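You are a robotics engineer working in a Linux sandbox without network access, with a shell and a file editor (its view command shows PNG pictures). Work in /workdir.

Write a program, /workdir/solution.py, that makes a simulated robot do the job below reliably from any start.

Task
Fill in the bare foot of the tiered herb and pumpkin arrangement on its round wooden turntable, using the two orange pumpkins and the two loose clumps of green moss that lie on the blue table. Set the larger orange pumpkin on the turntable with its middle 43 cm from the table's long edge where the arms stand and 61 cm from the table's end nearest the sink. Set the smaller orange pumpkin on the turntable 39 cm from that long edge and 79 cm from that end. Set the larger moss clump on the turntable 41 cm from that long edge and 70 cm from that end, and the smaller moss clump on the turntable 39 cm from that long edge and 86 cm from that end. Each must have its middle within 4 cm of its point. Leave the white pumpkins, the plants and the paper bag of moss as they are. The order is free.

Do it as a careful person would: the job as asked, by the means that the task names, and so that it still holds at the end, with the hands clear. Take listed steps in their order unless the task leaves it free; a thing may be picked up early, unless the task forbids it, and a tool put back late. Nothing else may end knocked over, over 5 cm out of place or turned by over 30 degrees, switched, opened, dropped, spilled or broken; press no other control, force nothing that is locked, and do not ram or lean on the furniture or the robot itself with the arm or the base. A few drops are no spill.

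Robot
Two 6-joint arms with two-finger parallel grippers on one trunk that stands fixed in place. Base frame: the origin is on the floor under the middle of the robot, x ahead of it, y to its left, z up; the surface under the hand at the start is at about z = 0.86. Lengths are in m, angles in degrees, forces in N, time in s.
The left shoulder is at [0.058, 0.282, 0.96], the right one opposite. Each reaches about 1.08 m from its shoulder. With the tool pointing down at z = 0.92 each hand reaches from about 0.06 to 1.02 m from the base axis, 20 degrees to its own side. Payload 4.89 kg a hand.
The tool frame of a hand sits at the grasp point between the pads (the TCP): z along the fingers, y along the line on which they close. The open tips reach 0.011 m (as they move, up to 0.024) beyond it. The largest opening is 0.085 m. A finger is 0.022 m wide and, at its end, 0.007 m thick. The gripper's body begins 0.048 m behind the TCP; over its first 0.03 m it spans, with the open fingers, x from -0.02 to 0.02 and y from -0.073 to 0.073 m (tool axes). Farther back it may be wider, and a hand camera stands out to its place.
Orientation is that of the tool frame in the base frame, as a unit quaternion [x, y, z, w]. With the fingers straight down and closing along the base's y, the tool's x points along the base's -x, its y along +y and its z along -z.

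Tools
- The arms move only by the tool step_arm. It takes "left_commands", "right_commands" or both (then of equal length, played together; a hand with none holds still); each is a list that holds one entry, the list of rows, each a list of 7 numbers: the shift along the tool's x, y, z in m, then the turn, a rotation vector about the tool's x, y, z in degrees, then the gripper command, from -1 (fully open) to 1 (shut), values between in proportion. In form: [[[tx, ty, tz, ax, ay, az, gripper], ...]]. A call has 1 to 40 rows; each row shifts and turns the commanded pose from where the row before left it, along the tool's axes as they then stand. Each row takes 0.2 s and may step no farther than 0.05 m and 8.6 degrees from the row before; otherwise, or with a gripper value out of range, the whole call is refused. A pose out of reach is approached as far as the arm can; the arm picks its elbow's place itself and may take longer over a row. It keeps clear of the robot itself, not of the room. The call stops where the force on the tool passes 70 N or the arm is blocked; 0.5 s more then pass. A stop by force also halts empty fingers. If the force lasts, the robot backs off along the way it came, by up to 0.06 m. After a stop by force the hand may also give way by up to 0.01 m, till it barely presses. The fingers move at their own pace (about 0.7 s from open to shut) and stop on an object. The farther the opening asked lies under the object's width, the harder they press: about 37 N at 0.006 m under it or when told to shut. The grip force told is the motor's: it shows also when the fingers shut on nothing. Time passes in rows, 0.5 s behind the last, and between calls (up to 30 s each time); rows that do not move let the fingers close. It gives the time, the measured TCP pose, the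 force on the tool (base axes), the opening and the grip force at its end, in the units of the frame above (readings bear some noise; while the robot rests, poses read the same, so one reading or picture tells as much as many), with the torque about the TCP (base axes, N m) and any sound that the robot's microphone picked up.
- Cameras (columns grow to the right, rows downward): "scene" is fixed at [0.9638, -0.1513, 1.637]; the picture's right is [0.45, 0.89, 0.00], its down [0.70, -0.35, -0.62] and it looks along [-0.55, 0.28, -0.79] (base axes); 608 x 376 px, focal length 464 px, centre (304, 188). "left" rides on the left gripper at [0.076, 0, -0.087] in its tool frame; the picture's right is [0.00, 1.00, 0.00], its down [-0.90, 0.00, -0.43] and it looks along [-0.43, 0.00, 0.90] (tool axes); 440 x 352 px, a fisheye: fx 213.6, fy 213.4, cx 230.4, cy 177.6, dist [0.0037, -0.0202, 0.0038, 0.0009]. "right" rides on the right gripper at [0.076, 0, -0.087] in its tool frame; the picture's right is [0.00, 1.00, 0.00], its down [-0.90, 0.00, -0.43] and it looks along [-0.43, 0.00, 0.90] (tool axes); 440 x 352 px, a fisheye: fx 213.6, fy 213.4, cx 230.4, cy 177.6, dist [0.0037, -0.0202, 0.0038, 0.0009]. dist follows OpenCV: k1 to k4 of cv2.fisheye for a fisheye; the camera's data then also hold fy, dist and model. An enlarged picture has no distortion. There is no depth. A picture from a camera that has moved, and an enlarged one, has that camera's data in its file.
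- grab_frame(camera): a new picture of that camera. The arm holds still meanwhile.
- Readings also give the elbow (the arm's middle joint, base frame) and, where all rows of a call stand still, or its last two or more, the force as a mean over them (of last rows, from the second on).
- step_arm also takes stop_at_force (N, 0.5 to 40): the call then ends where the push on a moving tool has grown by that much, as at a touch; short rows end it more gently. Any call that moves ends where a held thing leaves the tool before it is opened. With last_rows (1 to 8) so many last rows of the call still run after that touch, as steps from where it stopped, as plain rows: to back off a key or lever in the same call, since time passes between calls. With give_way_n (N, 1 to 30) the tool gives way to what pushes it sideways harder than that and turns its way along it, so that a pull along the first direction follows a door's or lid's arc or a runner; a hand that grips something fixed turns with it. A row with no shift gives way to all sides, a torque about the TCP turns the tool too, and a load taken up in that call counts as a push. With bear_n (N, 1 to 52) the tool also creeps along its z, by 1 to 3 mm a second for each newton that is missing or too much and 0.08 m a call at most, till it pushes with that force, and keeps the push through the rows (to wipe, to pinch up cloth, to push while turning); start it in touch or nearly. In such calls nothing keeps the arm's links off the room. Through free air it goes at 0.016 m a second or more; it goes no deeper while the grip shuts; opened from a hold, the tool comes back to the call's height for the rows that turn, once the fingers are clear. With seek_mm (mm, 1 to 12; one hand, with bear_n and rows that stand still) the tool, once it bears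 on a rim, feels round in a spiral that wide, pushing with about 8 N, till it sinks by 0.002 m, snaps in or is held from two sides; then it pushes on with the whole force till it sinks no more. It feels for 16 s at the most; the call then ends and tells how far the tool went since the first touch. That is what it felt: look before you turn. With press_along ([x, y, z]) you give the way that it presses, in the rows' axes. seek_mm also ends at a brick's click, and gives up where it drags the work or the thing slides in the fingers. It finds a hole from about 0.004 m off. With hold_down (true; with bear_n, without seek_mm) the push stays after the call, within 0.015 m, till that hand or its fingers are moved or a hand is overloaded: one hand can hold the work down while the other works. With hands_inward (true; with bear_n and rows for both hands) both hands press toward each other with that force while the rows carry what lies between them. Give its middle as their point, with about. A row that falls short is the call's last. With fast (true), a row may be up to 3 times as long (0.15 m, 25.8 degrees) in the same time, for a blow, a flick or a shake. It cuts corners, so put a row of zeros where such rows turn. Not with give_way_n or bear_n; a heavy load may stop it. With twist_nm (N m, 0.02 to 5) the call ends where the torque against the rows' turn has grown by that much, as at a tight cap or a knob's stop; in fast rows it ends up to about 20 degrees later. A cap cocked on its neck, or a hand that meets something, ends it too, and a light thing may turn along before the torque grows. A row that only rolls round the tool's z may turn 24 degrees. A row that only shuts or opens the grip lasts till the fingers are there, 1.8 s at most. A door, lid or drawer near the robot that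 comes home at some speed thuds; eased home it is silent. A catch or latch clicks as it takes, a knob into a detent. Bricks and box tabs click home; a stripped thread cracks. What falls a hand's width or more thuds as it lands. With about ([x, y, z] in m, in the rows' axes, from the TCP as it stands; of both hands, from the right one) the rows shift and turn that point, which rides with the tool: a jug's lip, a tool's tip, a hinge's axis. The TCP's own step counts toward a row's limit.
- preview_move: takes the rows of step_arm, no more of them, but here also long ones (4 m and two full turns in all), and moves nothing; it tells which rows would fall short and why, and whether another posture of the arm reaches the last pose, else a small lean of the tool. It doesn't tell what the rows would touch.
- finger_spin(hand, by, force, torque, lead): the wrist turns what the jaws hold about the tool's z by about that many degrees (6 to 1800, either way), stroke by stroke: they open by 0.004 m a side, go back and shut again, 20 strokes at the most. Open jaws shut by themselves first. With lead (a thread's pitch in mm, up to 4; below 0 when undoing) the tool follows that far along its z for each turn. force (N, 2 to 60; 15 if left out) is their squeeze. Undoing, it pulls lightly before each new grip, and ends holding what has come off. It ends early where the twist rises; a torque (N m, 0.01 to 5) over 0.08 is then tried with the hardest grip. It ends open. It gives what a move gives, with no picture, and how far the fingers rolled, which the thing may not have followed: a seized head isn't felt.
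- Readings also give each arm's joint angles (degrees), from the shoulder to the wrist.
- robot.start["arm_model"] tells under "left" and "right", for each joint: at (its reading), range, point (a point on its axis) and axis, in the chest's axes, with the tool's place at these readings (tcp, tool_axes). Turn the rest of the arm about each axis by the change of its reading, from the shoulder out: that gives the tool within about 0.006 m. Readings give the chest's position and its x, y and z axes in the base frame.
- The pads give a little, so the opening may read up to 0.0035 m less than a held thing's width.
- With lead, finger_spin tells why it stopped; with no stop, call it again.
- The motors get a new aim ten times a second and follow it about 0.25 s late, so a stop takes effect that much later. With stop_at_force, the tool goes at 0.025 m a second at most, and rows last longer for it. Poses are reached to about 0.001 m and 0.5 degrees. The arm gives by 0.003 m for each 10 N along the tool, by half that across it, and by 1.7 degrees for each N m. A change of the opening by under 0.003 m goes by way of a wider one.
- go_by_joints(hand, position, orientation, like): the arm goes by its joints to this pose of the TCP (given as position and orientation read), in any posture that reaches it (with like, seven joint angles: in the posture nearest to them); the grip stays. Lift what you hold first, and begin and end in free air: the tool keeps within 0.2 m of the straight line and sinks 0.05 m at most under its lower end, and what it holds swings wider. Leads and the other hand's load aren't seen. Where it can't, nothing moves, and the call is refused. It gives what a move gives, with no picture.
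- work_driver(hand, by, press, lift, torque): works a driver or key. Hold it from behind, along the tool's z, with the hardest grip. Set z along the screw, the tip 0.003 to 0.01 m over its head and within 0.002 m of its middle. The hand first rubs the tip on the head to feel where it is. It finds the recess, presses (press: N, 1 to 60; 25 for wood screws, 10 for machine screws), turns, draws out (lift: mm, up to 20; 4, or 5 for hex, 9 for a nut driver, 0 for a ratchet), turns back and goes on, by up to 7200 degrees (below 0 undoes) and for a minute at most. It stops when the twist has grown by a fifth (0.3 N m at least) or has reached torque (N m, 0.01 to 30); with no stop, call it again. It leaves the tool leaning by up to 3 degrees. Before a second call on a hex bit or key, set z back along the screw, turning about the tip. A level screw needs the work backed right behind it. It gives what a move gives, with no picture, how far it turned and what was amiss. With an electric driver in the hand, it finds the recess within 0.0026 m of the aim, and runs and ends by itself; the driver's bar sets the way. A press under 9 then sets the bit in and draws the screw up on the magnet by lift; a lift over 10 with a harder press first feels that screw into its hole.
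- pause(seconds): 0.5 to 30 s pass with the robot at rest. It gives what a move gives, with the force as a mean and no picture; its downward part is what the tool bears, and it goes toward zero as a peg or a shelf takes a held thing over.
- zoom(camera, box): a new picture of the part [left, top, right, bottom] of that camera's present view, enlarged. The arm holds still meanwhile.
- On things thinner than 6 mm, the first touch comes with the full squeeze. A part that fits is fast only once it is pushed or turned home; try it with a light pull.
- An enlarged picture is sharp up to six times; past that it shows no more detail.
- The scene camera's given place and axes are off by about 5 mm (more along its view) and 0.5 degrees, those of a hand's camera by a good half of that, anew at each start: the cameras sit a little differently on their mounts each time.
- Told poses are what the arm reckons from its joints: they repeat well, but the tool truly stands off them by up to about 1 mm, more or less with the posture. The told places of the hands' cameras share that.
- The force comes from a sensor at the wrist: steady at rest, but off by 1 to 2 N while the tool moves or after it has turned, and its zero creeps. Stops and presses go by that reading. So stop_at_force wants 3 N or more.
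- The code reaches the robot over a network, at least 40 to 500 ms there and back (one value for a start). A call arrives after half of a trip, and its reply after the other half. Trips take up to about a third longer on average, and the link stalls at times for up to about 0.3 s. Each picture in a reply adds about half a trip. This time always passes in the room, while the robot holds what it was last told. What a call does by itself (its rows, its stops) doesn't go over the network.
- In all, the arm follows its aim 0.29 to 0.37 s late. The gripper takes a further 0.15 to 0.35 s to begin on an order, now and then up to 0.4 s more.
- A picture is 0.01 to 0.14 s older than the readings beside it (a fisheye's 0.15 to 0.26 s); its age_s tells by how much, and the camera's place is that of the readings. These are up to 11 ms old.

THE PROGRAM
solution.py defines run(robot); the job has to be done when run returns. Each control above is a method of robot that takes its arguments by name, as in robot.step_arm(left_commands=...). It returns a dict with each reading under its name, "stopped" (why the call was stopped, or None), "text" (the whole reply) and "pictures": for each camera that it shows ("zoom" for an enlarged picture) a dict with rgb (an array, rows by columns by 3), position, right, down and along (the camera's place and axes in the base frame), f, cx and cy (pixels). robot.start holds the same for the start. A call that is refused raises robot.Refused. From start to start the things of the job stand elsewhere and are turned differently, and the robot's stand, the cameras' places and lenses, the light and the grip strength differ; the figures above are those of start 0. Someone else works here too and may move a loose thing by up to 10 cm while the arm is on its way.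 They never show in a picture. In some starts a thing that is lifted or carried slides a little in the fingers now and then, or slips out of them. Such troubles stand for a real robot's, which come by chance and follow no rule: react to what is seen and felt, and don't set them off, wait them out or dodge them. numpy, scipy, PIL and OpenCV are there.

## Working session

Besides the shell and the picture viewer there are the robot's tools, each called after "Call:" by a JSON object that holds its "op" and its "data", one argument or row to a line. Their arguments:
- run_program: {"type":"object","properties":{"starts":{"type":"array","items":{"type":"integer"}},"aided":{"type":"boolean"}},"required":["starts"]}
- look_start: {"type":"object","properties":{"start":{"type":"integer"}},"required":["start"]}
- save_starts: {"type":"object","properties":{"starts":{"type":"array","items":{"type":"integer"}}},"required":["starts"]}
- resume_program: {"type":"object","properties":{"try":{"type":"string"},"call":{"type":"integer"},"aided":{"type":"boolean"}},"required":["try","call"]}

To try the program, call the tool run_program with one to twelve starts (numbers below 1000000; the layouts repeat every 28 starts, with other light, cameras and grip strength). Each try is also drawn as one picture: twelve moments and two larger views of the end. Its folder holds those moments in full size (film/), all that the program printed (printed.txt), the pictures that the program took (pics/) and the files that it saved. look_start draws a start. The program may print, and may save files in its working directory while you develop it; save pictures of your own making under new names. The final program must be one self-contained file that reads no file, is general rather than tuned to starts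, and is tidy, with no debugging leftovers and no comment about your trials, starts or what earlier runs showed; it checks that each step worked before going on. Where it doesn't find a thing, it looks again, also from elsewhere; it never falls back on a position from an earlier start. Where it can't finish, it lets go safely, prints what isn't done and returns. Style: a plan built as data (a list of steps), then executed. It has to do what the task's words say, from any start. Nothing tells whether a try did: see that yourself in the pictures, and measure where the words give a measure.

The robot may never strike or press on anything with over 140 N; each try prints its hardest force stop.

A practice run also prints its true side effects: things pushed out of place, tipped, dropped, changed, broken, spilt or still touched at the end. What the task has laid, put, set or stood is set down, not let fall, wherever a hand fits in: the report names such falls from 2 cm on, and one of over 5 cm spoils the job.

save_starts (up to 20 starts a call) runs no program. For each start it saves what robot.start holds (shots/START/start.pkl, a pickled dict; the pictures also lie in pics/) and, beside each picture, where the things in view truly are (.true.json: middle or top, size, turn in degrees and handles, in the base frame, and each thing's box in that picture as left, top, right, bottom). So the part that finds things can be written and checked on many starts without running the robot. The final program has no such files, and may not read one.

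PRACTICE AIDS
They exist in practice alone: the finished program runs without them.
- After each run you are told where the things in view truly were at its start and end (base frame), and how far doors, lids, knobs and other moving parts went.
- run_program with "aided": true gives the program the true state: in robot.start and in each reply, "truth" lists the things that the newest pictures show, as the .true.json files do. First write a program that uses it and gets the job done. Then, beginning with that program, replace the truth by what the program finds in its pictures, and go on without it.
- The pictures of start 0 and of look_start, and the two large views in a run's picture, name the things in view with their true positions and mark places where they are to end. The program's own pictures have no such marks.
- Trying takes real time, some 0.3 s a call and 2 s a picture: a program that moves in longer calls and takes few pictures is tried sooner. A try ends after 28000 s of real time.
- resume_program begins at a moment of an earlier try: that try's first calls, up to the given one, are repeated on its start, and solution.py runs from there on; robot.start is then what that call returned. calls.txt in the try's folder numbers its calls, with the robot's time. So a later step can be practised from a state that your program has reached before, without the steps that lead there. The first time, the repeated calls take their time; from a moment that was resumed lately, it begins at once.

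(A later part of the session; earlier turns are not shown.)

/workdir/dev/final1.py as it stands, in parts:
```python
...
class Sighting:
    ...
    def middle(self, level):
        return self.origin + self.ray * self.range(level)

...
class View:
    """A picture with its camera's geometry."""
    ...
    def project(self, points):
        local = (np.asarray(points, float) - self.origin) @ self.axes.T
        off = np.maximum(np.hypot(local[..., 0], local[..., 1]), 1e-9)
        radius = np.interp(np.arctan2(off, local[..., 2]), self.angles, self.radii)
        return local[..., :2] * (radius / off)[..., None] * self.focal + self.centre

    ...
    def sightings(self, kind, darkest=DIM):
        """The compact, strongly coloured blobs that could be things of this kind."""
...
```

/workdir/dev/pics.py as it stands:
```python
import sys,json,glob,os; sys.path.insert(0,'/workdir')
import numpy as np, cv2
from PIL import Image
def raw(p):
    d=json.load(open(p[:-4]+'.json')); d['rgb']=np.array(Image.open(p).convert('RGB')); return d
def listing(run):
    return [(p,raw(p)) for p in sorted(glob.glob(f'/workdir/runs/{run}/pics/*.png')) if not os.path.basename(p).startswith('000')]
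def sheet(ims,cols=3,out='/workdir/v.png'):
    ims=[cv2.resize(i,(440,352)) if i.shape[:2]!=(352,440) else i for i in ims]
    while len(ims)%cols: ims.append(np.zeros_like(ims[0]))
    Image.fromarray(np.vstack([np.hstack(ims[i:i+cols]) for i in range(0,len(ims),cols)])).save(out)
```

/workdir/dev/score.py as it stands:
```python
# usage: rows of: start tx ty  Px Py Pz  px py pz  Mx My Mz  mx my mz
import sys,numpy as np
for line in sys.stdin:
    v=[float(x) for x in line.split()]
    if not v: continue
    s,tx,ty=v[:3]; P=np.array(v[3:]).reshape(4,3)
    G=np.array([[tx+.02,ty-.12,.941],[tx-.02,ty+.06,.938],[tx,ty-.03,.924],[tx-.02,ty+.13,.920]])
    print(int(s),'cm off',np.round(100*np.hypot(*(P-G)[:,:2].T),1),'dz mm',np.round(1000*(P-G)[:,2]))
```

```bash
cd /workdir && python3 dev/score.py <<'E' | cut -c1-70
215 .675 .17 .702 .05 .941 .663 .232 .938 .677 .138 .924 .661 .299 .92
216 .675 .17 .699 .047 .941 .661 .227 .938 .679 .136 .924 .661 .297 .92
217 .675 .17 .697 .05 .941 .661 .228 .938 .679 .138 .924 .66 .299 .92
218 .675 .22 .697 .1 .941 .663 .282 .938 .676 .189 .924 .662 .348 .92
219 .725 .22 .746 .093 .941 .71 .274 .938 .726 .183 .924 .708 .343 .92
220 .675 .12 .699 -.002 .944 .66 .175 .938 .68 .083 .924 .658 .243 .92
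221 .625 .22 .651 .1 .941 .613 .28 .938 .628 .188 .924 .615 .348 .92
222 .675 .12 .696 .003 .941 .659 .181 .938 .679 .091 .924 .662 .251 .92
223 .625 .22 .648 .097 .941 .609 .278 .938 .631 .185 .924 .609 .346 .92
224 .675 .12 .699 .006 .941 .661 .188 .938 .679 .097 .924 .66 .257 .92
225 .675 .12 .698 -.004 .941 .66 .177 .938 .68 .085 .924 .659 .246 .92
226 .725 .17 .743 .043 .941 .706 .225 .938 .725 .134 .924 .705 .293 .92
227 .725 .17 .748 .044 .941 .711 .224 .938 .726 .132 .924 .711 .294 .92
228 .725 .121 .75 -.009 .941 .714 .172 .938 .73 .08 .924 .707 .24 .92
E
python3 - <<'E'
import sys; sys.path.insert(0,'/workdir/dev')
from pics import *
import final1 as S
L=listing('025_start220')
ims=[]
for p,d in L:
    v=S.View(d)
    if 'zoom' in p and v.sightings(S.PUMPKIN) and int(p.split('/')[-1][:3])>60: ims.append((p[-12:],d['rgb']))
ims=ims[:2]
p,d=L[-1]; v=S.View(d); c=v.project(np.array([.699,-.002,.94])).astype(int)
ims.append((p[-12:],cv2.resize(d['rgb'][max(c[1]-44,0):c[1]+44,max(c[0]-55,0):c[0]+55],(440,352),interpolation=cv2.INTER_CUBIC)))
print([i[0] for i in ims]); sheet([i[1] for i in ims])
E
```

```text
215 cm off [0.7 0.8 0.3 0.6] dz mm [0. 0. 0. 0.]
216 cm off [0.5 0.7 0.6 0.7] dz mm [0. 0. 0. 0.]
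217 cm off [0.2 0.6 0.4 0.5] dz mm [0. 0. 0. 0.]
218 cm off [0.2 0.8 0.1 0.7] dz mm [0. 0. 0. 0.]
219 cm off [0.7 0.8 0.7 0.8] dz mm [0. 0. 0. 0.]
220 cm off [0.4 0.7 0.9 0.8] dz mm [3. 0. 0. 0.]
221 cm off [0.6 0.8 0.4 1. ] dz mm [0. 0. 0. 0.]
222 cm off [0.3 0.4 0.4 0.7] dz mm [0. 0. 0. 0.]
223 cm off [0.4 0.4 0.8 0.6] dz mm [0. 0. 0. 0.]
224 cm off [0.7 1.  0.8 0.9] dz mm [0. 0. 0. 0.]
225 cm off [0.5 0.6 0.7 0.6] dz mm [0. 0. 0. 0.]
226 cm off [0.7 0.5 0.6 0.7] dz mm [0. 0. 0. 0.]
227 cm off [0.7 0.8 0.8 0.8] dz mm [0. 0. 0. 0.]
228 cm off [1.1 1.3 1.2 1.1] dz mm [0. 0. 0. 0.]
['089_zoom.png', '110_zoom.png', '154_left.png']
```

View /workdir/v.png

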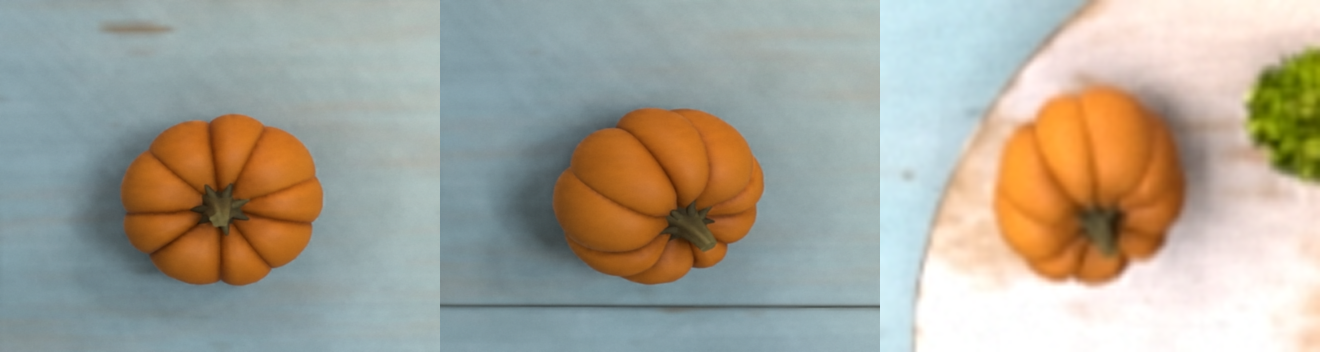

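```bash
cd /workdir && cat > dev/stem6.py <<'E'
import sys,glob,os; sys.path.insert(0,'/workdir'); sys.path.insert(0,'/workdir/dev')
import numpy as np, cv2, json
from pics import *
import final1 as S
rows=[]
for run in sorted(os.listdir('runs')):
    if int(run[:3])<11: continue
    for p in sorted(glob.glob(f'runs/{run}/pics/*zoom*.png')):
        v=S.View(raw(p))
        for s in v.sightings(S.PUMPKIN):
            if s.ray[2]<-0.85 and s.whole and not s.oblong:
                rays=v.rays(np.moveaxis(np.indices(v.hue.shape)[::-1],0,-1))
                disc=rays@s.ray>np.cos(0.35*s.spans[0])
                stem=disc&(v.hue>np.median(v.hue[disc])+6)&(v.value<0.75*np.median(v.value[disc]))
                sh=stem.sum()/disc.sum()
                if sh<0.035: continue
                m=s.middle(S.TABLE_Z); r=rays[stem].mean(0)
                off=(v.origin+r*(m[2]+0.026-v.origin[2])/r[2]-m)[:2]
                rows.append((round(float(np.degrees(np.arcsin(min(1,np.linalg.norm(off)/0.026)))),1),round(float(sh),3),round(float(s.ray[2]),2),run[-3:],p[-12:-9]))
rows.sort(reverse=True)
print(len(rows),rows[:10]); print(np.percentile([r[0] for r in rows],[50,90,98]), min(r[1] for r in rows))
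E
python3 dev/stem6.py
```

```text
266 [(27.1, 0.093, -0.99, '220', '110'), (3.9, 0.125, -0.99, '205', '222'), (3.4, 0.119, -0.99, '152', '240'), (3.4, 0.119, -1.0, '222', '227'), (3.4, 0.108, -1.0, '158', '363'), (3.2, 0.123, -1.0, '152', '171'), (3.1, 0.12, -1.0, '165', '253'), (3.0, 0.118, -1.0, '158', '262'), (3.0, 0.114, -1.0, '158', '253'), (2.9, 0.127, -1.0, '208', '115')]
[1.4  2.5  3.17] 0.054
```

```bash
cd /workdir; md5sum solution.py dev/final1.py; wc -l solution.py dev/v4.py; ls dev; ls runs | tail -30
```

```text
2873f03a9e76765beeba33a6643bc1a3  solution.py
2873f03a9e76765beeba33a6643bc1a3  dev/final1.py
  855 solution.py
  874 dev/v4.py
 1729 total
base.py
col.py
data.py
final1.py
fliptest.py
perc.py
pics.py
rimtest.py
score.py
stem.pkl
stem.py
stem2.pkl
stem2.py
stem3.py
stem4.py
stem5.py
stem6.py
strip.py
t1.py
t2.py
v1.py
v2.py
v3.py
v4.py
view.py
022_start158
022_start166
023_start201
023_start202
023_start203
023_start204
023_start205
023_start206
024_start207
024_start208
024_start209
024_start210
024_start211
024_start212
024_start213
024_start214
025_start215
025_start216
025_start217
025_start218
025_start219
025_start220
025_start221
026_start222
026_start223
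026_start224
026_start225
026_start226
026_start227
026_start228
```

```bash
cd /workdir; sed -n 1,470p dev/v4.py
```

```text
"""Set two orange pumpkins and two moss clumps on the bare foot of the turntable.

The table's edges and the four things are found with the hand cameras. Each thing is
looked at again just before it is gripped, set down by touch and checked where it lies.
What slips out of the fingers is looked for and, if it has tipped over, stood up again.
"""
from dataclasses import dataclass, field

import cv2
import numpy as np
from scipy.spatial.transform import Rotation

# ---------------------------------------------------------------- the room and the robot

TABLE_Z = 0.86
DECK_Z = TABLE_Z + 0.05        # top of the turntable
HOVER_Z = DECK_Z + 0.10        # an empty hand passes over all loose things
CARRY_GAP = 0.03               # between a carried thing and the turntable
PLANTS_FROM_EDGE = 0.40        # looking hands stay this near to the table's long edge

SIDE = {"left": 1.0, "right": -1.0}
FULL_OPENING = 0.085
CAMERA_BACK = 0.076            # the hand camera rides this far behind the fingers
DOWN = Rotation.from_quat([0.0, 1.0, 0.0, 0.0])
UPRIGHT = (0.0, 0.0)           # a lean is the hand's roll and pitch away from DOWN
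LEAN_TO_TAKE = (0.0, -38.0)    # from here to the next lean, the hand tips a pumpkin past its side
LEAN_TO_RIGHT = (0.0, 68.0)
PARKED = (0.33, 0.60, 1.15)    # y toward the hand's own side
LOOKOUTS = [                   # where both hands look from, until all is found
    {"left": (0.38, 0.36, 1.20), "right": (0.38, -0.36, 1.20)},
    {"left": (0.52, 0.55, 1.22), "right": (0.50, -0.08, 1.22)},
    {"left": (0.48, 0.10, 1.22), "right": (0.50, -0.55, 1.22)},
    {"left": (0.30, 0.22, 1.28), "right": (0.28, -0.62, 1.28)},
]
SIDE_VIEWS = [(0.05, 0.30), (-0.05, 0.38), (0.12, 0.28)]   # ahead of a thing and beside it
SIDE_VIEW_ROLL = 35.0

DIM, SHADED = 0.08, 0.02       # least brightness of a thing in the open and under the hand

ATTEMPTS = 10                  # for each thing
AIM = 0.02                     # a thing farther than this from its point is set again
TOLERANCE = 0.04


@dataclass(frozen=True)
class Kind:
    """How a sort of thing looks and how it is held."""
    name: str
    hue: tuple          # degrees
    saturation: float   # least median saturation
    width: tuple        # least and greatest
    middle: float       # height of its middle over its foot
    grip: float         # height of the TCP over its foot; the fingertips just clear the ground
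    squeeze: float      # the opening asked for, as a share of its width

    @property
    def soft(self):
        return self.squeeze > 0


PUMPKIN = Kind("orange pumpkin", (8, 40), 0.69, (0.055, 0.092), middle=0.026, grip=0.022, squeeze=0.0)
MOSS = Kind("moss clump", (48, 90), 0.78, (0.022, 0.068), middle=0.013, grip=0.027, squeeze=0.42)

# The low moss goes first, so that no pumpkin stands in the fingers' way.
PLAN = [
    {"do": "find_table"},
    {"do": "find_pair", "kind": PUMPKIN},
    {"do": "find_pair", "kind": MOSS},
    {"do": "put", "name": "larger moss clump", "from_edge": 0.41, "from_end": 0.70},
    {"do": "put", "name": "smaller moss clump", "from_edge": 0.39, "from_end": 0.86},
    {"do": "put", "name": "larger orange pumpkin", "from_edge": 0.43, "from_end": 0.61},
    {"do": "put", "name": "smaller orange pumpkin", "from_edge": 0.39, "from_end": 0.79},
    {"do": "inspect"},
]


def dbg(*a):
    print(*a, file=open("dbg.txt", "a"))


class Trouble(Exception):
    """A step did not work."""


def distance(a, b):
    """Distance of two points seen from above."""
    return float(np.hypot(a[0] - b[0], a[1] - b[1]))


def heading(degrees):
    return np.array([np.cos(np.radians(degrees)), np.sin(np.radians(degrees))])


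# ---------------------------------------------------------------- seeing

@dataclass
class Sighting:
    """A blob of a thing's colour: the ray through its middle and the angles that it spans."""
    kind: Kind
    origin: np.ndarray
    ray: np.ndarray
    spans: np.ndarray   # short and long
    bearing: float      # of the long span, seen from above
    whole: bool

    @property
    def oblong(self):
        return self.spans[0] < 0.86 * self.spans[1]

    def range(self, level):
        return (level + self.kind.middle - self.origin[2]) / self.ray[2]

    def middle(self, level):
        return self.origin + self.ray * self.range(level)

    def widths(self, level):
        return self.spans * self.range(level)

    def height(self, level):
        """The height of a squat, round thing that is seen from the side."""
        short, long = self.widths(level)
        return float(np.sqrt(abs(short ** 2 - (long * self.ray[2]) ** 2) / (1 - self.ray[2] ** 2)))

    def miss(self, point):
        return float(np.linalg.norm(np.cross(point - self.origin, self.ray)))

    def fits(self, *levels):
        return any(self.kind.width[0] < self.widths(level)[1] < self.kind.width[1] for level in levels)


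class View:
    """A picture with its camera's geometry."""

    def __init__(self, picture):
        self.rgb = np.ascontiguousarray(picture["rgb"], dtype=np.uint8)
        smooth = cv2.GaussianBlur(self.rgb.astype(np.float32) / 255, (0, 0), 0.7)
        self.hue, self.saturation, self.value = cv2.split(cv2.cvtColor(smooth, cv2.COLOR_RGB2HSV))
        self.origin = np.array(picture["position"], float)
        self.axes = np.array([picture["right"], picture["down"], picture["along"]], float)
        self.focal = np.array([picture["f"], picture.get("fy", picture["f"])], float)
        self.centre = np.array([picture["cx"], picture["cy"]], float)
        self.fisheye = picture.get("model") == "fisheye"
        self.angles = np.linspace(0.0, 1.45, 600)
        if self.fisheye:
            self.radii = self.angles * np.polyval([*picture["dist"][::-1], 1.0], self.angles ** 2)
        else:
            self.radii = np.tan(self.angles)

    def project(self, points):
        local = (np.asarray(points, float) - self.origin) @ self.axes.T
        off = np.maximum(np.hypot(local[..., 0], local[..., 1]), 1e-9)
        radius = np.interp(np.arctan2(off, local[..., 2]), self.angles, self.radii)
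        return local[..., :2] * (radius / off)[..., None] * self.focal + self.centre

    def rays(self, pixels):
        flat = (np.asarray(pixels, float) - self.centre) / self.focal
        radius = np.maximum(np.hypot(flat[..., 0], flat[..., 1]), 1e-9)
        angle = np.interp(radius, self.radii, self.angles)
        side = flat * (np.sin(angle) / radius)[..., None]
        return np.concatenate([side, np.cos(angle)[..., None]], -1) @ self.axes

    def shows(self, pixels):
        """Which pixels lie in the picture, inside the lens's circle and above the fingers."""
        size = np.array(self.rgb.shape[1::-1])
        inside = np.all((pixels >= 1) & (pixels <= size - 2), -1)
        if self.fisheye:
            flat = (pixels - self.centre) / self.focal
            inside &= (np.linalg.norm(flat, axis=-1) < 1.02) & (flat[..., 1] < 0.12)
        return inside

    def top_view(self, xs, ys, z):
        """The colours on a level grid, and which of its cells the picture shows."""
        grid = np.stack([*np.meshgrid(xs, ys, indexing="ij"), np.full((len(xs), len(ys)), z)], -1)
        pixels = self.project(grid).astype(np.float32)
        rgb = cv2.remap(self.rgb, pixels[..., 0], pixels[..., 1], cv2.INTER_LINEAR)
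        return cv2.GaussianBlur(rgb.astype(np.float32), (0, 0), 1.0), self.shows(pixels)

    def coloured(self, kind, darkest):
        return (self.hue > kind.hue[0]) & (self.hue < kind.hue[1]) & (self.saturation > 0.62) & (self.value > darkest)

    def bleached(self):
        """Where sunlight turns a smooth orange skin pale yellow."""
        palest = np.interp(self.hue, (30, 45), (0.5, 0.3))
        return (self.value > 0.9) & (self.hue > 20) & (self.hue < 58) & (self.saturation > palest)

    def share(self, kind, points):
        """The share of these points, close to the camera, that have a kind's colour."""
        columns, rows = np.round(self.project(points)).astype(int).T
        return float(self.coloured(kind, SHADED)[rows, columns].mean())

    def shows_stem(self, sighting):
        """Whether a pumpkin has a darker, greener patch near its middle."""
        pixels = np.moveaxis(np.indices(self.hue.shape)[::-1], 0, -1)
        disc = self.rays(pixels) @ sighting.ray > np.cos(0.35 * sighting.spans[0])
        hue, value = self.hue[disc], self.value[disc]
        share = np.mean((hue > np.median(hue) + 6) & (value < 0.75 * np.median(value)))
        dbg("  stem", round(share, 3))
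        return share > 0.035

    def sightings(self, kind, darkest=DIM):
        """The compact, strongly coloured blobs that could be things of this kind."""
        coloured = self.coloured(kind, darkest)
        mask = (coloured | self.bleached() if kind is PUMPKIN else coloured).astype(np.uint8)
        for operation in (cv2.MORPH_CLOSE, cv2.MORPH_OPEN):
            mask = cv2.morphologyEx(mask, operation, np.ones((3, 3), np.uint8))
        found = []
        for contour in cv2.findContours(mask, cv2.RETR_EXTERNAL, cv2.CHAIN_APPROX_NONE)[0]:
            hull = cv2.convexHull(contour)
            if cv2.contourArea(contour) < max(30.0, 0.8 * cv2.contourArea(hull)):
                continue
            inside = cv2.drawContours(np.zeros_like(mask), [contour], -1, 1, -1) > 0
            if coloured[inside].mean() < 0.25 or np.median(self.saturation[inside & coloured]) < kind.saturation:
                continue
            sighting = self._sighting(kind, hull[:, 0].astype(float))
            if sighting.ray[2] < -0.3 and sighting.spans[0] > 0.5 * sighting.spans[1]:
                found.append(sighting)
        return [sighting for sighting in found if sighting.fits(TABLE_Z, DECK_Z)]

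    def nearest(self, kind, point, limit, darkest=DIM):
        """The sighting that lies nearest to a point, if any is near it."""
        seen = [sighting for sighting in self.sightings(kind, darkest) if sighting.miss(point) < limit]
        return min(seen, key=lambda sighting: sighting.miss(point), default=None)

    def _sighting(self, kind, outline):
        """Fit an ellipse to an outline as it looks when it is faced squarely."""
        outward = outline - outline.mean(0)
        rays = self.rays(outline + 0.5 * outward / np.linalg.norm(outward, axis=1, keepdims=True))
        axis = rays.mean(0) / np.linalg.norm(rays.mean(0))
        first = np.cross(axis, self.axes[1])
        first /= np.linalg.norm(first)
        plane = np.array([first, np.cross(axis, first)])
        scale = 1000.0
        m = cv2.moments((scale * rays @ plane.T / (rays @ axis)[:, None]).astype(np.float32))
        ray = axis + np.array([m["m10"], m["m01"]]) / m["m00"] / scale @ plane
        spread = np.array([[m["mu20"], m["mu11"]], [m["mu11"], m["mu02"]]]) / m["m00"]
        variances, directions = np.linalg.eigh(spread)
        x, y, _ = directions[:, 1] @ plane
        return Sighting(kind, self.origin, ray / np.linalg.norm(ray), 4 * np.sqrt(np.abs(variances)) / scale,
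                        float(np.degrees(np.arctan2(y, x))), bool(self.shows(outline).all()))


def blueness(rgb):
    """A measure of colour that shadows hardly change and a colour cast only shifts."""
    return np.log((rgb[..., 2] + 5) / (rgb[..., 0] + 5))


def edge_points(view, axis):
    """Points where, going along +x (axis 0) or +y (axis 1), the blue table top begins."""
    xs, ys = np.arange(0.05, 0.75, 0.003), np.arange(-1.0, 0.85, 0.003)
    rgb, shown = view.top_view(xs, ys, TABLE_Z)
    blue, light = blueness(rgb), rgb.mean(-1)
    core = shown & (np.hypot(xs[:, None] - 0.45, ys[None, :] - 0.5 * view.origin[1]) < 0.25)
    if core.sum() < 500:
        return np.zeros((0, 2))
    blue -= np.median(blue[core])
    table = (np.abs(blue) < 0.16) & (light > 0.45 * np.median(light[core]))
    if axis == 1:
        blue, table, shown = blue.T, table.T, shown.T

    def ahead(image, *cells):
        return np.mean([np.roll(image, -cell, 0) for cell in cells], 0)

    outside, inside = range(-6, -2), range(3, 19)
    edge = ((ahead(shown, outside[0], inside[-1]) == 1) & (ahead(table, *inside) > 0.8)
            & (ahead(blue, *outside) < -0.1) & (ahead(blue, 3) - ahead(blue, -3) > 0.1))
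    edge[:-outside[0]] = edge[-inside[-1]:] = False
    slope = np.where(edge, ahead(blue, 1) - ahead(blue, -1), 0)
    lines = np.flatnonzero(slope.max(0) > 0)
    cells = slope.argmax(0)[lines]
    return np.c_[xs[cells], ys[lines]] if axis == 0 else np.c_[xs[lines], ys[cells]]


def points_in_line(points, normals):
    """The largest set of points that lie on a line with one of these normals."""
    best = points[:0]
    for normal in normals if len(points) else ():
        order = np.argsort(points @ normal)
        offsets = points[order] @ normal
        counts = np.searchsorted(offsets, offsets + 0.012) - np.arange(len(offsets))
        if counts.max() > len(best):
            best = points[order[counts.argmax():][:counts.max()]]
    return best


@dataclass
class Table:
    """The table's corner between the arms' long edge and the sink's end, on the robot's right."""
    corner: np.ndarray
    yaw: float

    def point(self, from_edge, from_end):
        return self.corner + from_edge * heading(self.yaw) + from_end * heading(self.yaw + 90)

    def measures(self, point):
        offset = point[:2] - self.corner
        return offset @ heading(self.yaw), offset @ heading(self.yaw + 90)

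    @staticmethod
    def seen_in(views):
        edge, end = (np.vstack([edge_points(view, axis) for view in views]) for axis in (0, 1))
        edge = points_in_line(edge, [heading(angle) for angle in np.arange(-20, 20.1, 0.5)])
        if len(edge) < 120 or np.ptp(edge[:, 1]) < 0.5:
            return None
        yaw = -np.degrees(np.arctan(np.polyfit(edge[:, 1], edge[:, 0], 1)[0]))
        across, along = heading(yaw), heading(yaw + 90)
        end = points_in_line(end, [along])
        if len(end) < 40 or abs(np.median(end @ along) - np.percentile(edge @ along, 3)) > 0.12:
            return None
        return Table(np.median(edge @ across) * across + np.median(end @ along) * along, yaw)


def clutter_around(view, thing):
    """Points near a thing that differ in colour from the ground that it lies on."""
    steps = np.arange(-0.09, 0.091, 0.003)
    xs, ys = thing.middle[0] + steps, thing.middle[1] + steps
    rgb, shown = view.top_view(xs, ys, thing.middle[2])
    around = shown & (np.hypot(*np.meshgrid(steps, steps)) > thing.width / 2 + 0.01)
    if not around.any():
        return np.zeros((0, 2))
    blue, light = blueness(rgb), rgb.mean(-1)
    odd = (np.abs(blue - np.median(blue[around])) > 0.2) | (light < 0.35 * np.median(light[around]))
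    rows, columns = np.nonzero(odd & around)
    return np.c_[xs[rows], ys[columns]]


def roomiest_yaw(centre, clutter, usual, failed=()):
    """The turn of the hand, near the usual one, that keeps its open fingers off the clutter."""
    def cost(yaw):
        across, along = np.abs((clutter - centre[:2]) @ np.array([heading(yaw), heading(yaw + 90)]).T).T
        repeats = sum(abs(yaw - other) < 25 for other in failed)
        return np.count_nonzero((across < 0.022) & (along < 0.075)) + 0.3 * abs(yaw - usual) + 30 * repeats

    return min(usual + np.arange(-90.0, 91.0, 15.0), key=cost)


# ---------------------------------------------------------------- moving

class Hands:
    """The two arms, moved to base-frame poses with the fingers pointing down or leaning."""

    def __init__(self, robot):
        self.robot = robot
        self.readings = robot.start
        self.openings = dict.fromkeys(SIDE, FULL_OPENING)
        chest = np.array(robot.start["chest position"])
        self.bases = {hand: chest + robot.start["arm_model"][hand]["point"][0] for hand in SIDE}

    def position(self, hand):
        return np.array(self.readings[f"{hand}_position"], float)

    def orientation(self, hand):
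        return Rotation.from_quat(self.readings[f"{hand}_orientation"])

    def yaw(self, hand):
        return float((self.orientation(hand) * DOWN.inv()).as_euler("xyz", degrees=True)[2])

    def nearest_first(self, point):
        return sorted(SIDE, key=lambda hand: distance(point, self.bases[hand]))

    def reach(self, hand, z):
        """How far from its base the arm holds the tool upright at this height."""
        wrist_height = z + 0.242 - self.bases[hand][2]
        return float(np.hypot(np.sqrt(0.808 ** 2 - wrist_height ** 2) + 0.1, 0.127))

    def reaching(self, point, z):
        """The hands that reach over a point at this height, the nearer one first."""
        return [hand for hand in self.nearest_first(point)
                if 0.245 < distance(point, self.bases[hand]) < self.reach(hand, z)]

    def within_reach(self, hand, point):
        """The nearest point at the same height that the hand reaches."""
        offset = np.array(point[:2]) - self.bases[hand][:2]
        radius = np.clip(np.linalg.norm(offset), 0.25, self.reach(hand, point[2]))
        return np.array([*(self.bases[hand][:2] + offset * radius / np.linalg.norm(offset)), point[2]])

    def move_all(self, goals, stride=0.04, lean=UPRIGHT, **options):
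        """Move hands on straight lines to {hand: (position, yaw)}; tell why they stopped early."""
        legs = {}
        for hand, (position, yaw) in goals.items():
            turn = self.orientation(hand).inv() * Rotation.from_euler("xyz", [*lean, yaw], degrees=True) * DOWN
            legs[hand] = np.asarray(position, float) - self.position(hand), turn.as_rotvec(degrees=True)
        count = max(max(np.linalg.norm(shift) / stride, np.linalg.norm(turn) / 8) for shift, turn in legs.values())
        count = int(np.clip(np.ceil(count), 1, 40))
        for hand, (shift, turn) in legs.items():
            frames = self.orientation(hand) * Rotation.from_rotvec(
                np.outer(np.arange(count) / count, turn), degrees=True)
            options[f"{hand}_commands"] = [[[*step.tolist(), *(turn / count).tolist(), self._grip(hand)]
                                            for step in frames.inv().apply(shift / count)]]
        self.readings = self.robot.step_arm(**options)
        return self.readings["stopped"]

    def move(self, hand, position, yaw, lean=UPRIGHT):
        self.move_all({hand: (position, yaw)}, lean=lean)
        self.check_arrival(hand, position)

    def check_arrival(self, hand, position):
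        stopped = self.readings["stopped"]
        if stopped or np.linalg.norm(self.position(hand) - position) > 0.015:
            raise Trouble(f"the {hand} hand did not get through ({stopped or 'out of reach'})")

    def rise(self, hand, z):
        here = self.position(hand)
        if here[2] < z - 0.005:
            self.move_all({hand: (self.within_reach(hand, [*here[:2], z]), self.yaw(hand))})

    def lower(self, hand, position, yaw, force, lean=UPRIGHT):
        """Go down slowly; tell whether something stopped the hand."""
        return bool(self.move_all({hand: (position, yaw)}, stride=0.005, lean=lean, stop_at_force=force))

    def set_opening(self, hand, opening):
        self.openings[hand] = opening
        self.readings = self.robot.step_arm(**{f"{hand}_commands": [[[0.0] * 6 + [self._grip(hand)]]]})

    def _grip(self, hand):
        return float(np.clip(1 - 2 * self.openings[hand] / FULL_OPENING, -1, 1))

    def presses(self, hand, width):
        """Whether the fingers press on something at least this wide."""
        return self.readings[f"{hand}_width"] > width and self.readings[f"{hand}_grasp_force"] > 5

    def holds(self, hand, kind):
        """A firm thing is felt. A soft one may hardly press back, so it is also looked for between the pads."""
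        if not kind.soft:
            return self.presses(hand, kind.width[0])
        if self.readings[f"{hand}_grasp_force"] > 1.5:
            return True
        gap = [[x, y, kind.grip - kind.middle + 0.004]
               for x in np.linspace(-0.012, 0.012, 13) for y in (-0.003, 0.0, 0.003)]
        share = self.look(hand).share(kind, self.position(hand) + self.orientation(hand).apply(gap))
        dbg("  share", round(share, 2))
        return share > 0.3

    def check_hold(self, hand, kind):
        if not self.holds(hand, kind):
            raise Trouble("it slipped out of the fingers")

    def park(self, *hands):
        goals = {hand: (np.array(PARKED) * [1, SIDE[hand], 1], 0.0) for hand in hands}
        if any(np.linalg.norm(self.position(hand) - goals[hand][0]) > 0.02 for hand in hands):
            for hand in hands:
                self.rise(hand, HOVER_Z)
            self.move_all(goals)

    def take_turn(self, hand):
        """Get the other hand out of the way, and this one up."""
        self.park(*(other for other in SIDE if other != hand))
        self.rise(hand, HOVER_Z)

    def let_go(self):
        """Set down whatever is still held, open the fingers and lift the hands clear."""
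        for hand in SIDE:
            if self.openings[hand] < MOSS.width[1] / 2 and (self.presses(hand, 0.004) or self.holds(hand, MOSS)):
                self.lower(hand, [*self.position(hand)[:2], TABLE_Z + 0.015], self.yaw(hand), force=4)
                self.set_opening(hand, FULL_OPENING)
            self.rise(hand, HOVER_Z)
            if self.openings[hand] < FULL_OPENING:
                self.set_opening(hand, FULL_OPENING)

    def look(self, camera):
        return View(self.robot.grab_frame(camera=camera)["pictures"][camera])

    def look_closely(self, camera, view, point, radius):
        """An enlarged picture of a ball round a point of the camera's present view."""
        half = view.focal[0] * radius / np.linalg.norm(point - view.origin)
        centre = np.clip(view.project(point), half, np.array(view.rgb.shape[1::-1]) - half)
        box = [int(value) for value in (*(centre - half), *(centre + half))]
        return View(self.robot.zoom(camera=camera, box=box)["pictures"]["zoom"])


# ---------------------------------------------------------------- the job
```

```bash
cd /workdir; sed -n 470,900p dev/v4.py
```

```text
# ---------------------------------------------------------------- the job

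@dataclass(eq=False)
class Thing:
    kind: Kind
    middle: np.ndarray          # where it was last seen
    width: float
    goal: np.ndarray = None
    lost: bool = False
    tipped: Sighting = None     # how a pumpkin looks that does not stand on its foot
    failed_yaws: list = field(default_factory=list)

    @property
    def level(self):
        return self.middle[2] - self.kind.middle

    @property
    def on_deck(self):
        return abs(self.level - DECK_Z) < 0.01

    @property
    def clear_opening(self):
        return min(FULL_OPENING, self.width + 0.025)

    @property
    def carry_z(self):
        return DECK_Z + CARRY_GAP + self.kind.grip

    def near_goal(self, limit):
        if self.goal is None or self.lost or self.tipped:
            return False
        return self.on_deck and distance(self.middle, self.goal) < limit

    def outline(self):
        """Points that cover it, seen from above."""
        steps = np.arange(-self.width / 2, self.width / 2, 0.003)
        grid = np.stack(np.meshgrid(steps, steps), -1).reshape(-1, 2)
        return self.middle[:2] + grid[np.linalg.norm(grid, axis=1) < self.width / 2]


class Job:
    def __init__(self, robot):
        self.hands = Hands(robot)
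        self.setbacks = (Trouble, robot.Refused)
        self.table = None
        self.things = {}
        self.overviews = []

    # ------------------------------------------------------------ steps of the plan

    def find_table(self):
        views = []
        for lookout in LOOKOUTS:
            self.overviews = self.look_out(lookout)
            views += [view for view in self.overviews if view.fisheye]
            self.table = Table.seen_in(views)
            if self.table:
                dbg("  table", self.table.corner.round(3), round(self.table.yaw, 1))
                return
        raise Trouble("the table's edges were not found")

    def find_pair(self, kind):
        """Find the two things of a kind on the table and tell the larger from the smaller."""
        for lookout in [None, *LOOKOUTS[1:], LOOKOUTS[0]]:
            places = self.candidates(self.look_out(lookout) if lookout else self.overviews, kind)[:4]
            if len(places) < 2:
                continue
            # Where one camera can measure both, its errors drop out of the comparison.
            common = [hand for hand in self.hands.reaching(places[0], 1.2)
                      if hand in self.hands.reaching(places[1], 1.2)]
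            pair = []
            for place in places:
                thing = self.measure((common or self.hands.nearest_first(place))[0], kind, place)
                if thing and all(distance(thing.middle, other.middle) > 0.03 for other in pair):
                    pair.append(thing)
                if len(pair) == 2:
                    smaller, larger = (pair[index] for index in np.argsort(self.sizes(pair)))
                    self.things.update({f"smaller {kind.name}": smaller, f"larger {kind.name}": larger})
                    dbg("  ", kind.name, "L", larger.middle.round(3)[:2], "S", smaller.middle.round(3)[:2])
                    return
        raise Trouble(f"two {kind.name}s were not found")

    def put(self, name, from_edge, from_end):
        if name not in self.things:
            raise Trouble(f"the {name} was not found")
        self.things[name].goal = self.table.point(from_edge, from_end)
        if not self.bring_to_goal(name):
            raise Trouble(f"the {name} could not be set at its point")

    def inspect(self):
        """Look at everything once more, and set again what has moved since."""
        for _ in range(3):
            placed = {name: thing for name, thing in self.things.items() if thing.near_goal(TOLERANCE)}
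            if not placed:
                return
            centre = np.mean([thing.goal for thing in placed.values()], 0)
            hand = self.hands.nearest_first(centre)[0]
            self.hands.take_turn(hand)
            view = self.look_from(hand, [*centre, DECK_Z + 0.22])
            moved = []
            for name, thing in placed.items():
                sighting = self.recognise(view, thing)
                if sighting and distance(sighting.middle(DECK_Z), thing.goal) < AIM + 0.005:
                    thing.middle = sighting.middle(DECK_Z)
                else:
                    moved.append(name)
            dbg("  inspect", moved)
            if not moved:
                return
            for name in moved:
                self.bring_to_goal(name)

    # ------------------------------------------------------------ finding things

    def look_out(self, lookout):
        for hand in SIDE:
            self.hands.rise(hand, HOVER_Z)
        self.hands.move_all({hand: (position, 0.0) for hand, position in lookout.items()})
        return [self.hands.look(camera) for camera in (*SIDE, "scene")]

    def look_from(self, hand, position, lean=UPRIGHT):
        """A picture from as near to this tool position as the plants and the reach allow."""
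        beyond = max(0.0, self.table.measures(np.array(position))[0] - PLANTS_FROM_EDGE)
        position = np.array(position) - [*(beyond * heading(self.table.yaw)), 0.0]
        self.hands.move(hand, self.hands.within_reach(hand, position), self.table.yaw, lean)
        return self.hands.look(hand)

    def candidates(self, views, kind):
        """Places in front of the plants where such a thing shows, those seen most often first."""
        groups = []
        for place in (sighting.middle(TABLE_Z) for view in views for sighting in view.sightings(kind)):
            from_edge, from_end = self.table.measures(place)
            if -0.02 < from_edge < 0.6 and from_end > -0.02:
                group = next((group for group in groups if distance(group[0], place) < 0.045), None)
                if group:
                    group.append(place)
                else:
                    groups.append([place])
        return [group[0] for group in sorted(groups, key=len, reverse=True)]

    def measure(self, hand, kind, place):
        """Measure a thing on the table from straight above; None if there is none."""
        self.hands.take_turn(hand)
        for _ in range(4):
            view = self.look_from(hand, [place[0] + CAMERA_BACK, place[1], TABLE_Z + 0.27])
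            sighting = view.nearest(kind, place, 0.14)
            if not sighting:
                return None
            before, place = place, sighting.middle(TABLE_Z)
            if distance(place, before) < 0.03:
                sighting = self.hands.look_closely(hand, view, place, 0.07).nearest(kind, place, 0.01)
                if sighting and sighting.whole and sighting.fits(TABLE_Z):
                    return Thing(kind, place, float(np.sqrt(sighting.widths(TABLE_Z).prod())))
        return None

    def sizes(self, pair):
        """Numbers to rank two things by. Two that are about as wide are also compared from the side."""
        widths = np.array([thing.width for thing in pair])
        if widths.max() < 1.12 * widths.min():
            for hand in self.hands.nearest_first((pair[0].middle + pair[1].middle) / 2):
                heights = [self.height(hand, thing) for thing in pair]
                dbg("  heights", hand, heights, widths.round(4))
                if all(heights):
                    return widths ** 2 * heights
        return widths

    def height(self, hand, thing):
        """Measure how tall a thing on the table is, with the hand tilted beside it; None if it is hidden."""
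        self.hands.take_turn(hand)
        for ahead, aside in SIDE_VIEWS:
            position = [max(thing.middle[0] + ahead, 0.36), thing.middle[1] + SIDE[hand] * aside, HOVER_Z]
            view = self.look_from(hand, position, lean=(-SIDE[hand] * SIDE_VIEW_ROLL, 0.0))
            sighting = view.nearest(thing.kind, thing.middle, 0.04)
            if sighting:
                place = sighting.middle(TABLE_Z)
                sighting = self.hands.look_closely(hand, view, place, 0.07).nearest(thing.kind, place, 0.02)
            if (sighting and sighting.whole and sighting.ray[2] > -0.6
                    and abs(sighting.widths(TABLE_Z)[1] / thing.width - 1) < 0.12):
                return sighting.height(TABLE_Z)
        return None

    def twin(self, thing):
        return next(other for other in self.things.values() if other.kind is thing.kind and other is not thing)

    def recognise(self, view, thing, darkest=DIM):
        """The sighting nearest to where the thing was, leaving out its twin."""
        twin = self.twin(thing)
        seen = [s for s in view.sightings(thing.kind, darkest)
                if s.miss(thing.middle) < 0.16 and s.miss(twin.middle) > min(0.035, s.miss(thing.middle))]
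        return min(seen, key=lambda s: s.miss(thing.middle), default=None)

    def locate(self, thing):
        """Fix its place, and whether it is on the table or the turntable, from two sides."""
        for _ in range(3):
            hand = self.hands.nearest_first(thing.middle)[0]
            self.hands.take_turn(hand)
            sightings = []
            for aside in (0.09 * SIDE[hand], 0.0):
                view = self.look_from(hand, [thing.middle[0] + 0.06, thing.middle[1] + aside, HOVER_Z + 0.06])
                sightings.append(self.recognise(view, thing))
            first, second = sightings
            if not second:
                return None
            gaps = {level: first.miss(second.middle(level)) if first else np.inf for level in (TABLE_Z, DECK_Z)}
            level = min(gaps, key=gaps.get)
            before, thing.middle = thing.middle, second.middle(level)
            dbg("  locate", hand, thing.middle.round(4), {k: round(v, 4) for k, v in gaps.items()}, second.widths(level).round(4))
            if gaps[level] < 0.008 and distance(thing.middle, before) < 0.04:
                thing.tipped = self.seen_tipped(hand, view, thing.middle) if thing.kind is PUMPKIN else None
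                return view
        return None

    def seen_tipped(self, hand, view, place):
        """The sighting of a pumpkin in an enlarged picture from above, unless it is round with its stem on top."""
        close = self.hands.look_closely(hand, view, place, 0.07)
        sighting = close.nearest(PUMPKIN, place, 0.015)
        return sighting if sighting and (sighting.oblong or not close.shows_stem(sighting)) else None

    def search(self, thing):
        """Locate a thing, if need be after looking over the whole table; give a view of it."""
        thing.lost = False
        last, view = thing.middle, self.locate(thing)
        if view:
            return view
        for lookout in LOOKOUTS:
            places = [place for place in self.candidates(self.look_out(lookout), thing.kind)
                      if distance(place, self.twin(thing).middle) > 0.06]
            for place in sorted(places, key=lambda place: distance(place, last))[:2]:
                thing.middle = place
                view = self.locate(thing)
                if view:
                    return view
        thing.middle, thing.lost = last, True
        raise Trouble("it is nowhere to be seen")

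    # ------------------------------------------------------------ moving things

    def bring_to_goal(self, name):
        """Move a thing to its goal, beginning anew after a setback; tell whether it got there."""
        thing = self.things[name]
        for _ in range(ATTEMPTS):
            try:
                view = self.search(thing)
                if thing.tipped and distance(thing.middle, self.free_spot(thing)) < 0.07:
                    self.stand_up(thing)
                elif not thing.near_goal(AIM):
                    hand, target, level = self.route(thing)
                    yaw = roomiest_yaw(thing.middle, clutter_around(view, thing), self.table.yaw, thing.failed_yaws)
                    dbg(" ", name, hand, "yaw", round(yaw), "t", self.hands.readings["time_s"])
                    self.pick_up(hand, thing, yaw)
                    self.set_down(hand, thing, target, level)
                if thing.near_goal(AIM):
                    break
            except self.setbacks as setback:
                print(f"The {name}: {setback}.")
                self.hands.let_go()
                if thing.lost:
                    break
        return thing.near_goal(TOLERANCE)

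    def free_spot(self, thing):
        """The place on the table in front of the arms that is farthest from the other things."""
        spots = [self.table.point(0.15, from_end) for from_end in np.arange(0.3, 1.0, 0.04)]
        spots = [spot for spot in spots if len(self.hands.reaching(spot, thing.carry_z)) == 2]
        if not spots:
            raise Trouble("no free spot is within reach")
        others = [other.middle for other in self.things.values() if other is not thing]
        return max(spots, key=lambda spot: min(distance(spot, other) for other in others))

    def route(self, thing):
        """Which hand takes the thing, and where to: its goal, or a spot to stand it up or to change hands."""
        takers, setters = (self.hands.reaching(point, thing.carry_z) for point in (thing.middle, thing.goal))
        if not (takers and setters):
            raise Trouble("it or its point is out of reach")
        for hand in takers:
            if hand in setters and not thing.tipped:
                return hand, thing.goal, DECK_Z
        return takers[0], self.free_spot(thing), TABLE_Z

    def pick_up(self, hand, thing, yaw, lean=UPRIGHT):
        """Come down over a thing, making sure on the way that it is still there, and grip it."""
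        hands = self.hands
        hands.take_turn(hand)
        hands.move(hand, hands.within_reach(hand, [*thing.middle[:2], HOVER_Z]), yaw)
        hands.set_opening(hand, thing.clear_opening)
        hands.move(hand, [*thing.middle[:2], thing.level + 0.085], yaw)
        sighting = self.recognise(hands.look(hand), thing)
        if not sighting:
            raise Trouble("it is no longer under the hand")
        before, thing.middle = thing.middle, sighting.middle(thing.level)
        dbg("  hover", thing.middle.round(4))
        if distance(thing.middle, before) > 0.015:
            raise Trouble("it has moved")

        grip = np.array([*thing.middle[:2], thing.level + thing.kind.grip])
        hands.move(hand, [*grip[:2], thing.level + 0.075], yaw, lean)
        thing.failed_yaws.append(yaw)   # until the grip holds
        if hands.lower(hand, grip, yaw, force=6, lean=lean) and hands.position(hand)[2] > grip[2] + 0.008:
            raise Trouble("the fingers met something on the way down")
        sighting = self.recognise(hands.look(hand), thing, SHADED)
        if sighting and sighting.miss(thing.middle) > 0.015:
            raise Trouble("it is not between the fingers")
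        hands.set_opening(hand, thing.kind.squeeze * thing.width)
        dbg("  grip", hands.position(hand)[2], hands.readings[f"{hand}_width"], hands.readings[f"{hand}_grasp_force"], hands.readings[f"{hand}_wrist_force"])
        if not hands.holds(hand, thing.kind):
            hands.set_opening(hand, thing.clear_opening)
            raise Trouble("the fingers did not get hold of it")
        thing.failed_yaws.clear()

    def stand_up(self, thing):
        """Tip a pumpkin along the table, so that it rolls toward its foot. It may take several turns."""
        hands = self.hands
        hand = hands.nearest_first(thing.middle)[0]
        sideways = self.table.yaw + 90 * SIDE[hand]
        if thing.tipped.oblong:     # it lies on its side, so the fingers must close along its long span
            taking = SIDE[hand] * ((SIDE[hand] * thing.tipped.bearing - 45) % 180 - 45), UPRIGHT
        else:
            taking = sideways, LEAN_TO_TAKE
        dbg("  stand_up", round(thing.tipped.spans[0] / thing.tipped.spans[1], 2), taking)
        self.pick_up(hand, thing, *taking)
        place = thing.middle[:2]
        for yaw, lean in (taking, (sideways, taking[1]), (sideways, LEAN_TO_RIGHT)):
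            hands.move(hand, [*place, TABLE_Z + 0.06], yaw, lean)
            hands.check_hold(hand, thing.kind)
        self.touch_down(hand, thing, [*place, TABLE_Z + thing.width / 2], sideways, LEAN_TO_RIGHT)
        dbg("  turned", hands.position(hand), hands.readings["stopped"], hands.readings[f"{hand}_joint angles"])
        hands.set_opening(hand, FULL_OPENING)
        hands.move(hand, [*place, HOVER_Z], sideways, LEAN_TO_RIGHT)

    def carry(self, hand, thing, point, yaw):
        """Move a held thing over a point, keeping track of where it would land."""
        hands = self.hands
        position = [*point, thing.carry_z]
        hands.move_all({hand: (position, yaw)}, stride=0.025)
        thing.middle = np.array([*hands.position(hand)[:2], TABLE_Z + thing.kind.middle])
        dbg("  carry", hands.position(hand).round(3), hands.readings[f"{hand}_width"], hands.readings[f"{hand}_grasp_force"], hands.readings["time_s"], hands.readings["stopped"])
        hands.check_hold(hand, thing.kind)
        hands.check_arrival(hand, position)

    def touch_down(self, hand, thing, resting, yaw, lean=UPRIGHT):
        """Lower a held thing to where it should rest, going on after an early stop; tell whether it is borne."""
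        hands = self.hands
        for _ in range(2):
            touched = hands.lower(hand, [*resting[:2], resting[2] - 0.02], yaw, force=4, lean=lean)
            dbg("  touch", round(hands.position(hand)[2] - resting[2], 4), hands.readings[f"{hand}_width"], hands.readings[f"{hand}_grasp_force"], hands.readings[f"{hand}_wrist_force"])
            if hands.position(hand)[2] < resting[2] + 0.008:
                break
            hands.check_hold(hand, thing.kind)
        return touched

    def set_down(self, hand, thing, target, level):
        """Lift the thing clear of the table's edge, bring it in from the front, set it down and look at it."""
        hands = self.hands
        inward = heading(self.table.yaw)
        tall = [other.outline() for other in self.things.values() if other is not thing and not other.kind.soft]
        yaw = roomiest_yaw(target, np.vstack([np.zeros((0, 2)), *tall]), self.table.yaw)
        margin = np.clip(0.09 - self.table.measures(thing.middle)[0], 0.0, 0.04)
        start = hands.position(hand)[:2] + margin * inward
        on_deck = [point for point, up in ((start, thing.on_deck), (target, level == DECK_Z)) if up]
        fronts = [point - 0.11 * inward for point in on_deck if distance(start, target) > 0.06]
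        self.carry(hand, thing, start, hands.yaw(hand))
        for point in (*fronts, target):
            self.carry(hand, thing, point, yaw)

        if not self.touch_down(hand, thing, [*target, level + thing.kind.grip], yaw):
            raise Trouble("nothing bears it at its point")
        hands.set_opening(hand, thing.clear_opening)
        hands.rise(hand, HOVER_Z + 0.02)
        thing.middle = np.array([*target, level + thing.kind.middle])
        sighting = self.recognise(hands.look(hand), thing)
        if not sighting:
            thing.middle[2] = TABLE_Z + thing.kind.middle
            raise Trouble("it is not where it was set down")
        thing.middle = sighting.middle(level)
        dbg("  placed", thing.middle.round(4), (thing.middle[:2] - target).round(4), sighting.widths(level).round(4))

    # ------------------------------------------------------------ running the plan

    def execute(self, plan):
        for step in plan:
            try:
                getattr(self, step["do"])(**{key: value for key, value in step.items() if key != "do"})
            except self.setbacks as setback:
                print(f"Step '{step['do']}' failed: {setback}.")
                self.hands.let_go()
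                if self.table is None:
                    break
        self.hands.park(*SIDE)

    def report(self, plan):
        for name in (step["name"] for step in plan if step["do"] == "put"):
            thing = self.things.get(name)
            if thing and thing.near_goal(TOLERANCE):
                print(f"Done: the {name} is {100 * distance(thing.middle, thing.goal):.1f} cm from its point.")
            else:
                print(f"Not done: the {name} is not at its point on the turntable.")


def run(robot):
    job = Job(robot)
    try:
        job.execute(PLAN)
    except robot.Refused as refusal:
        print(f"The robot refused to move: {refusal}")
    job.report(PLAN)
```

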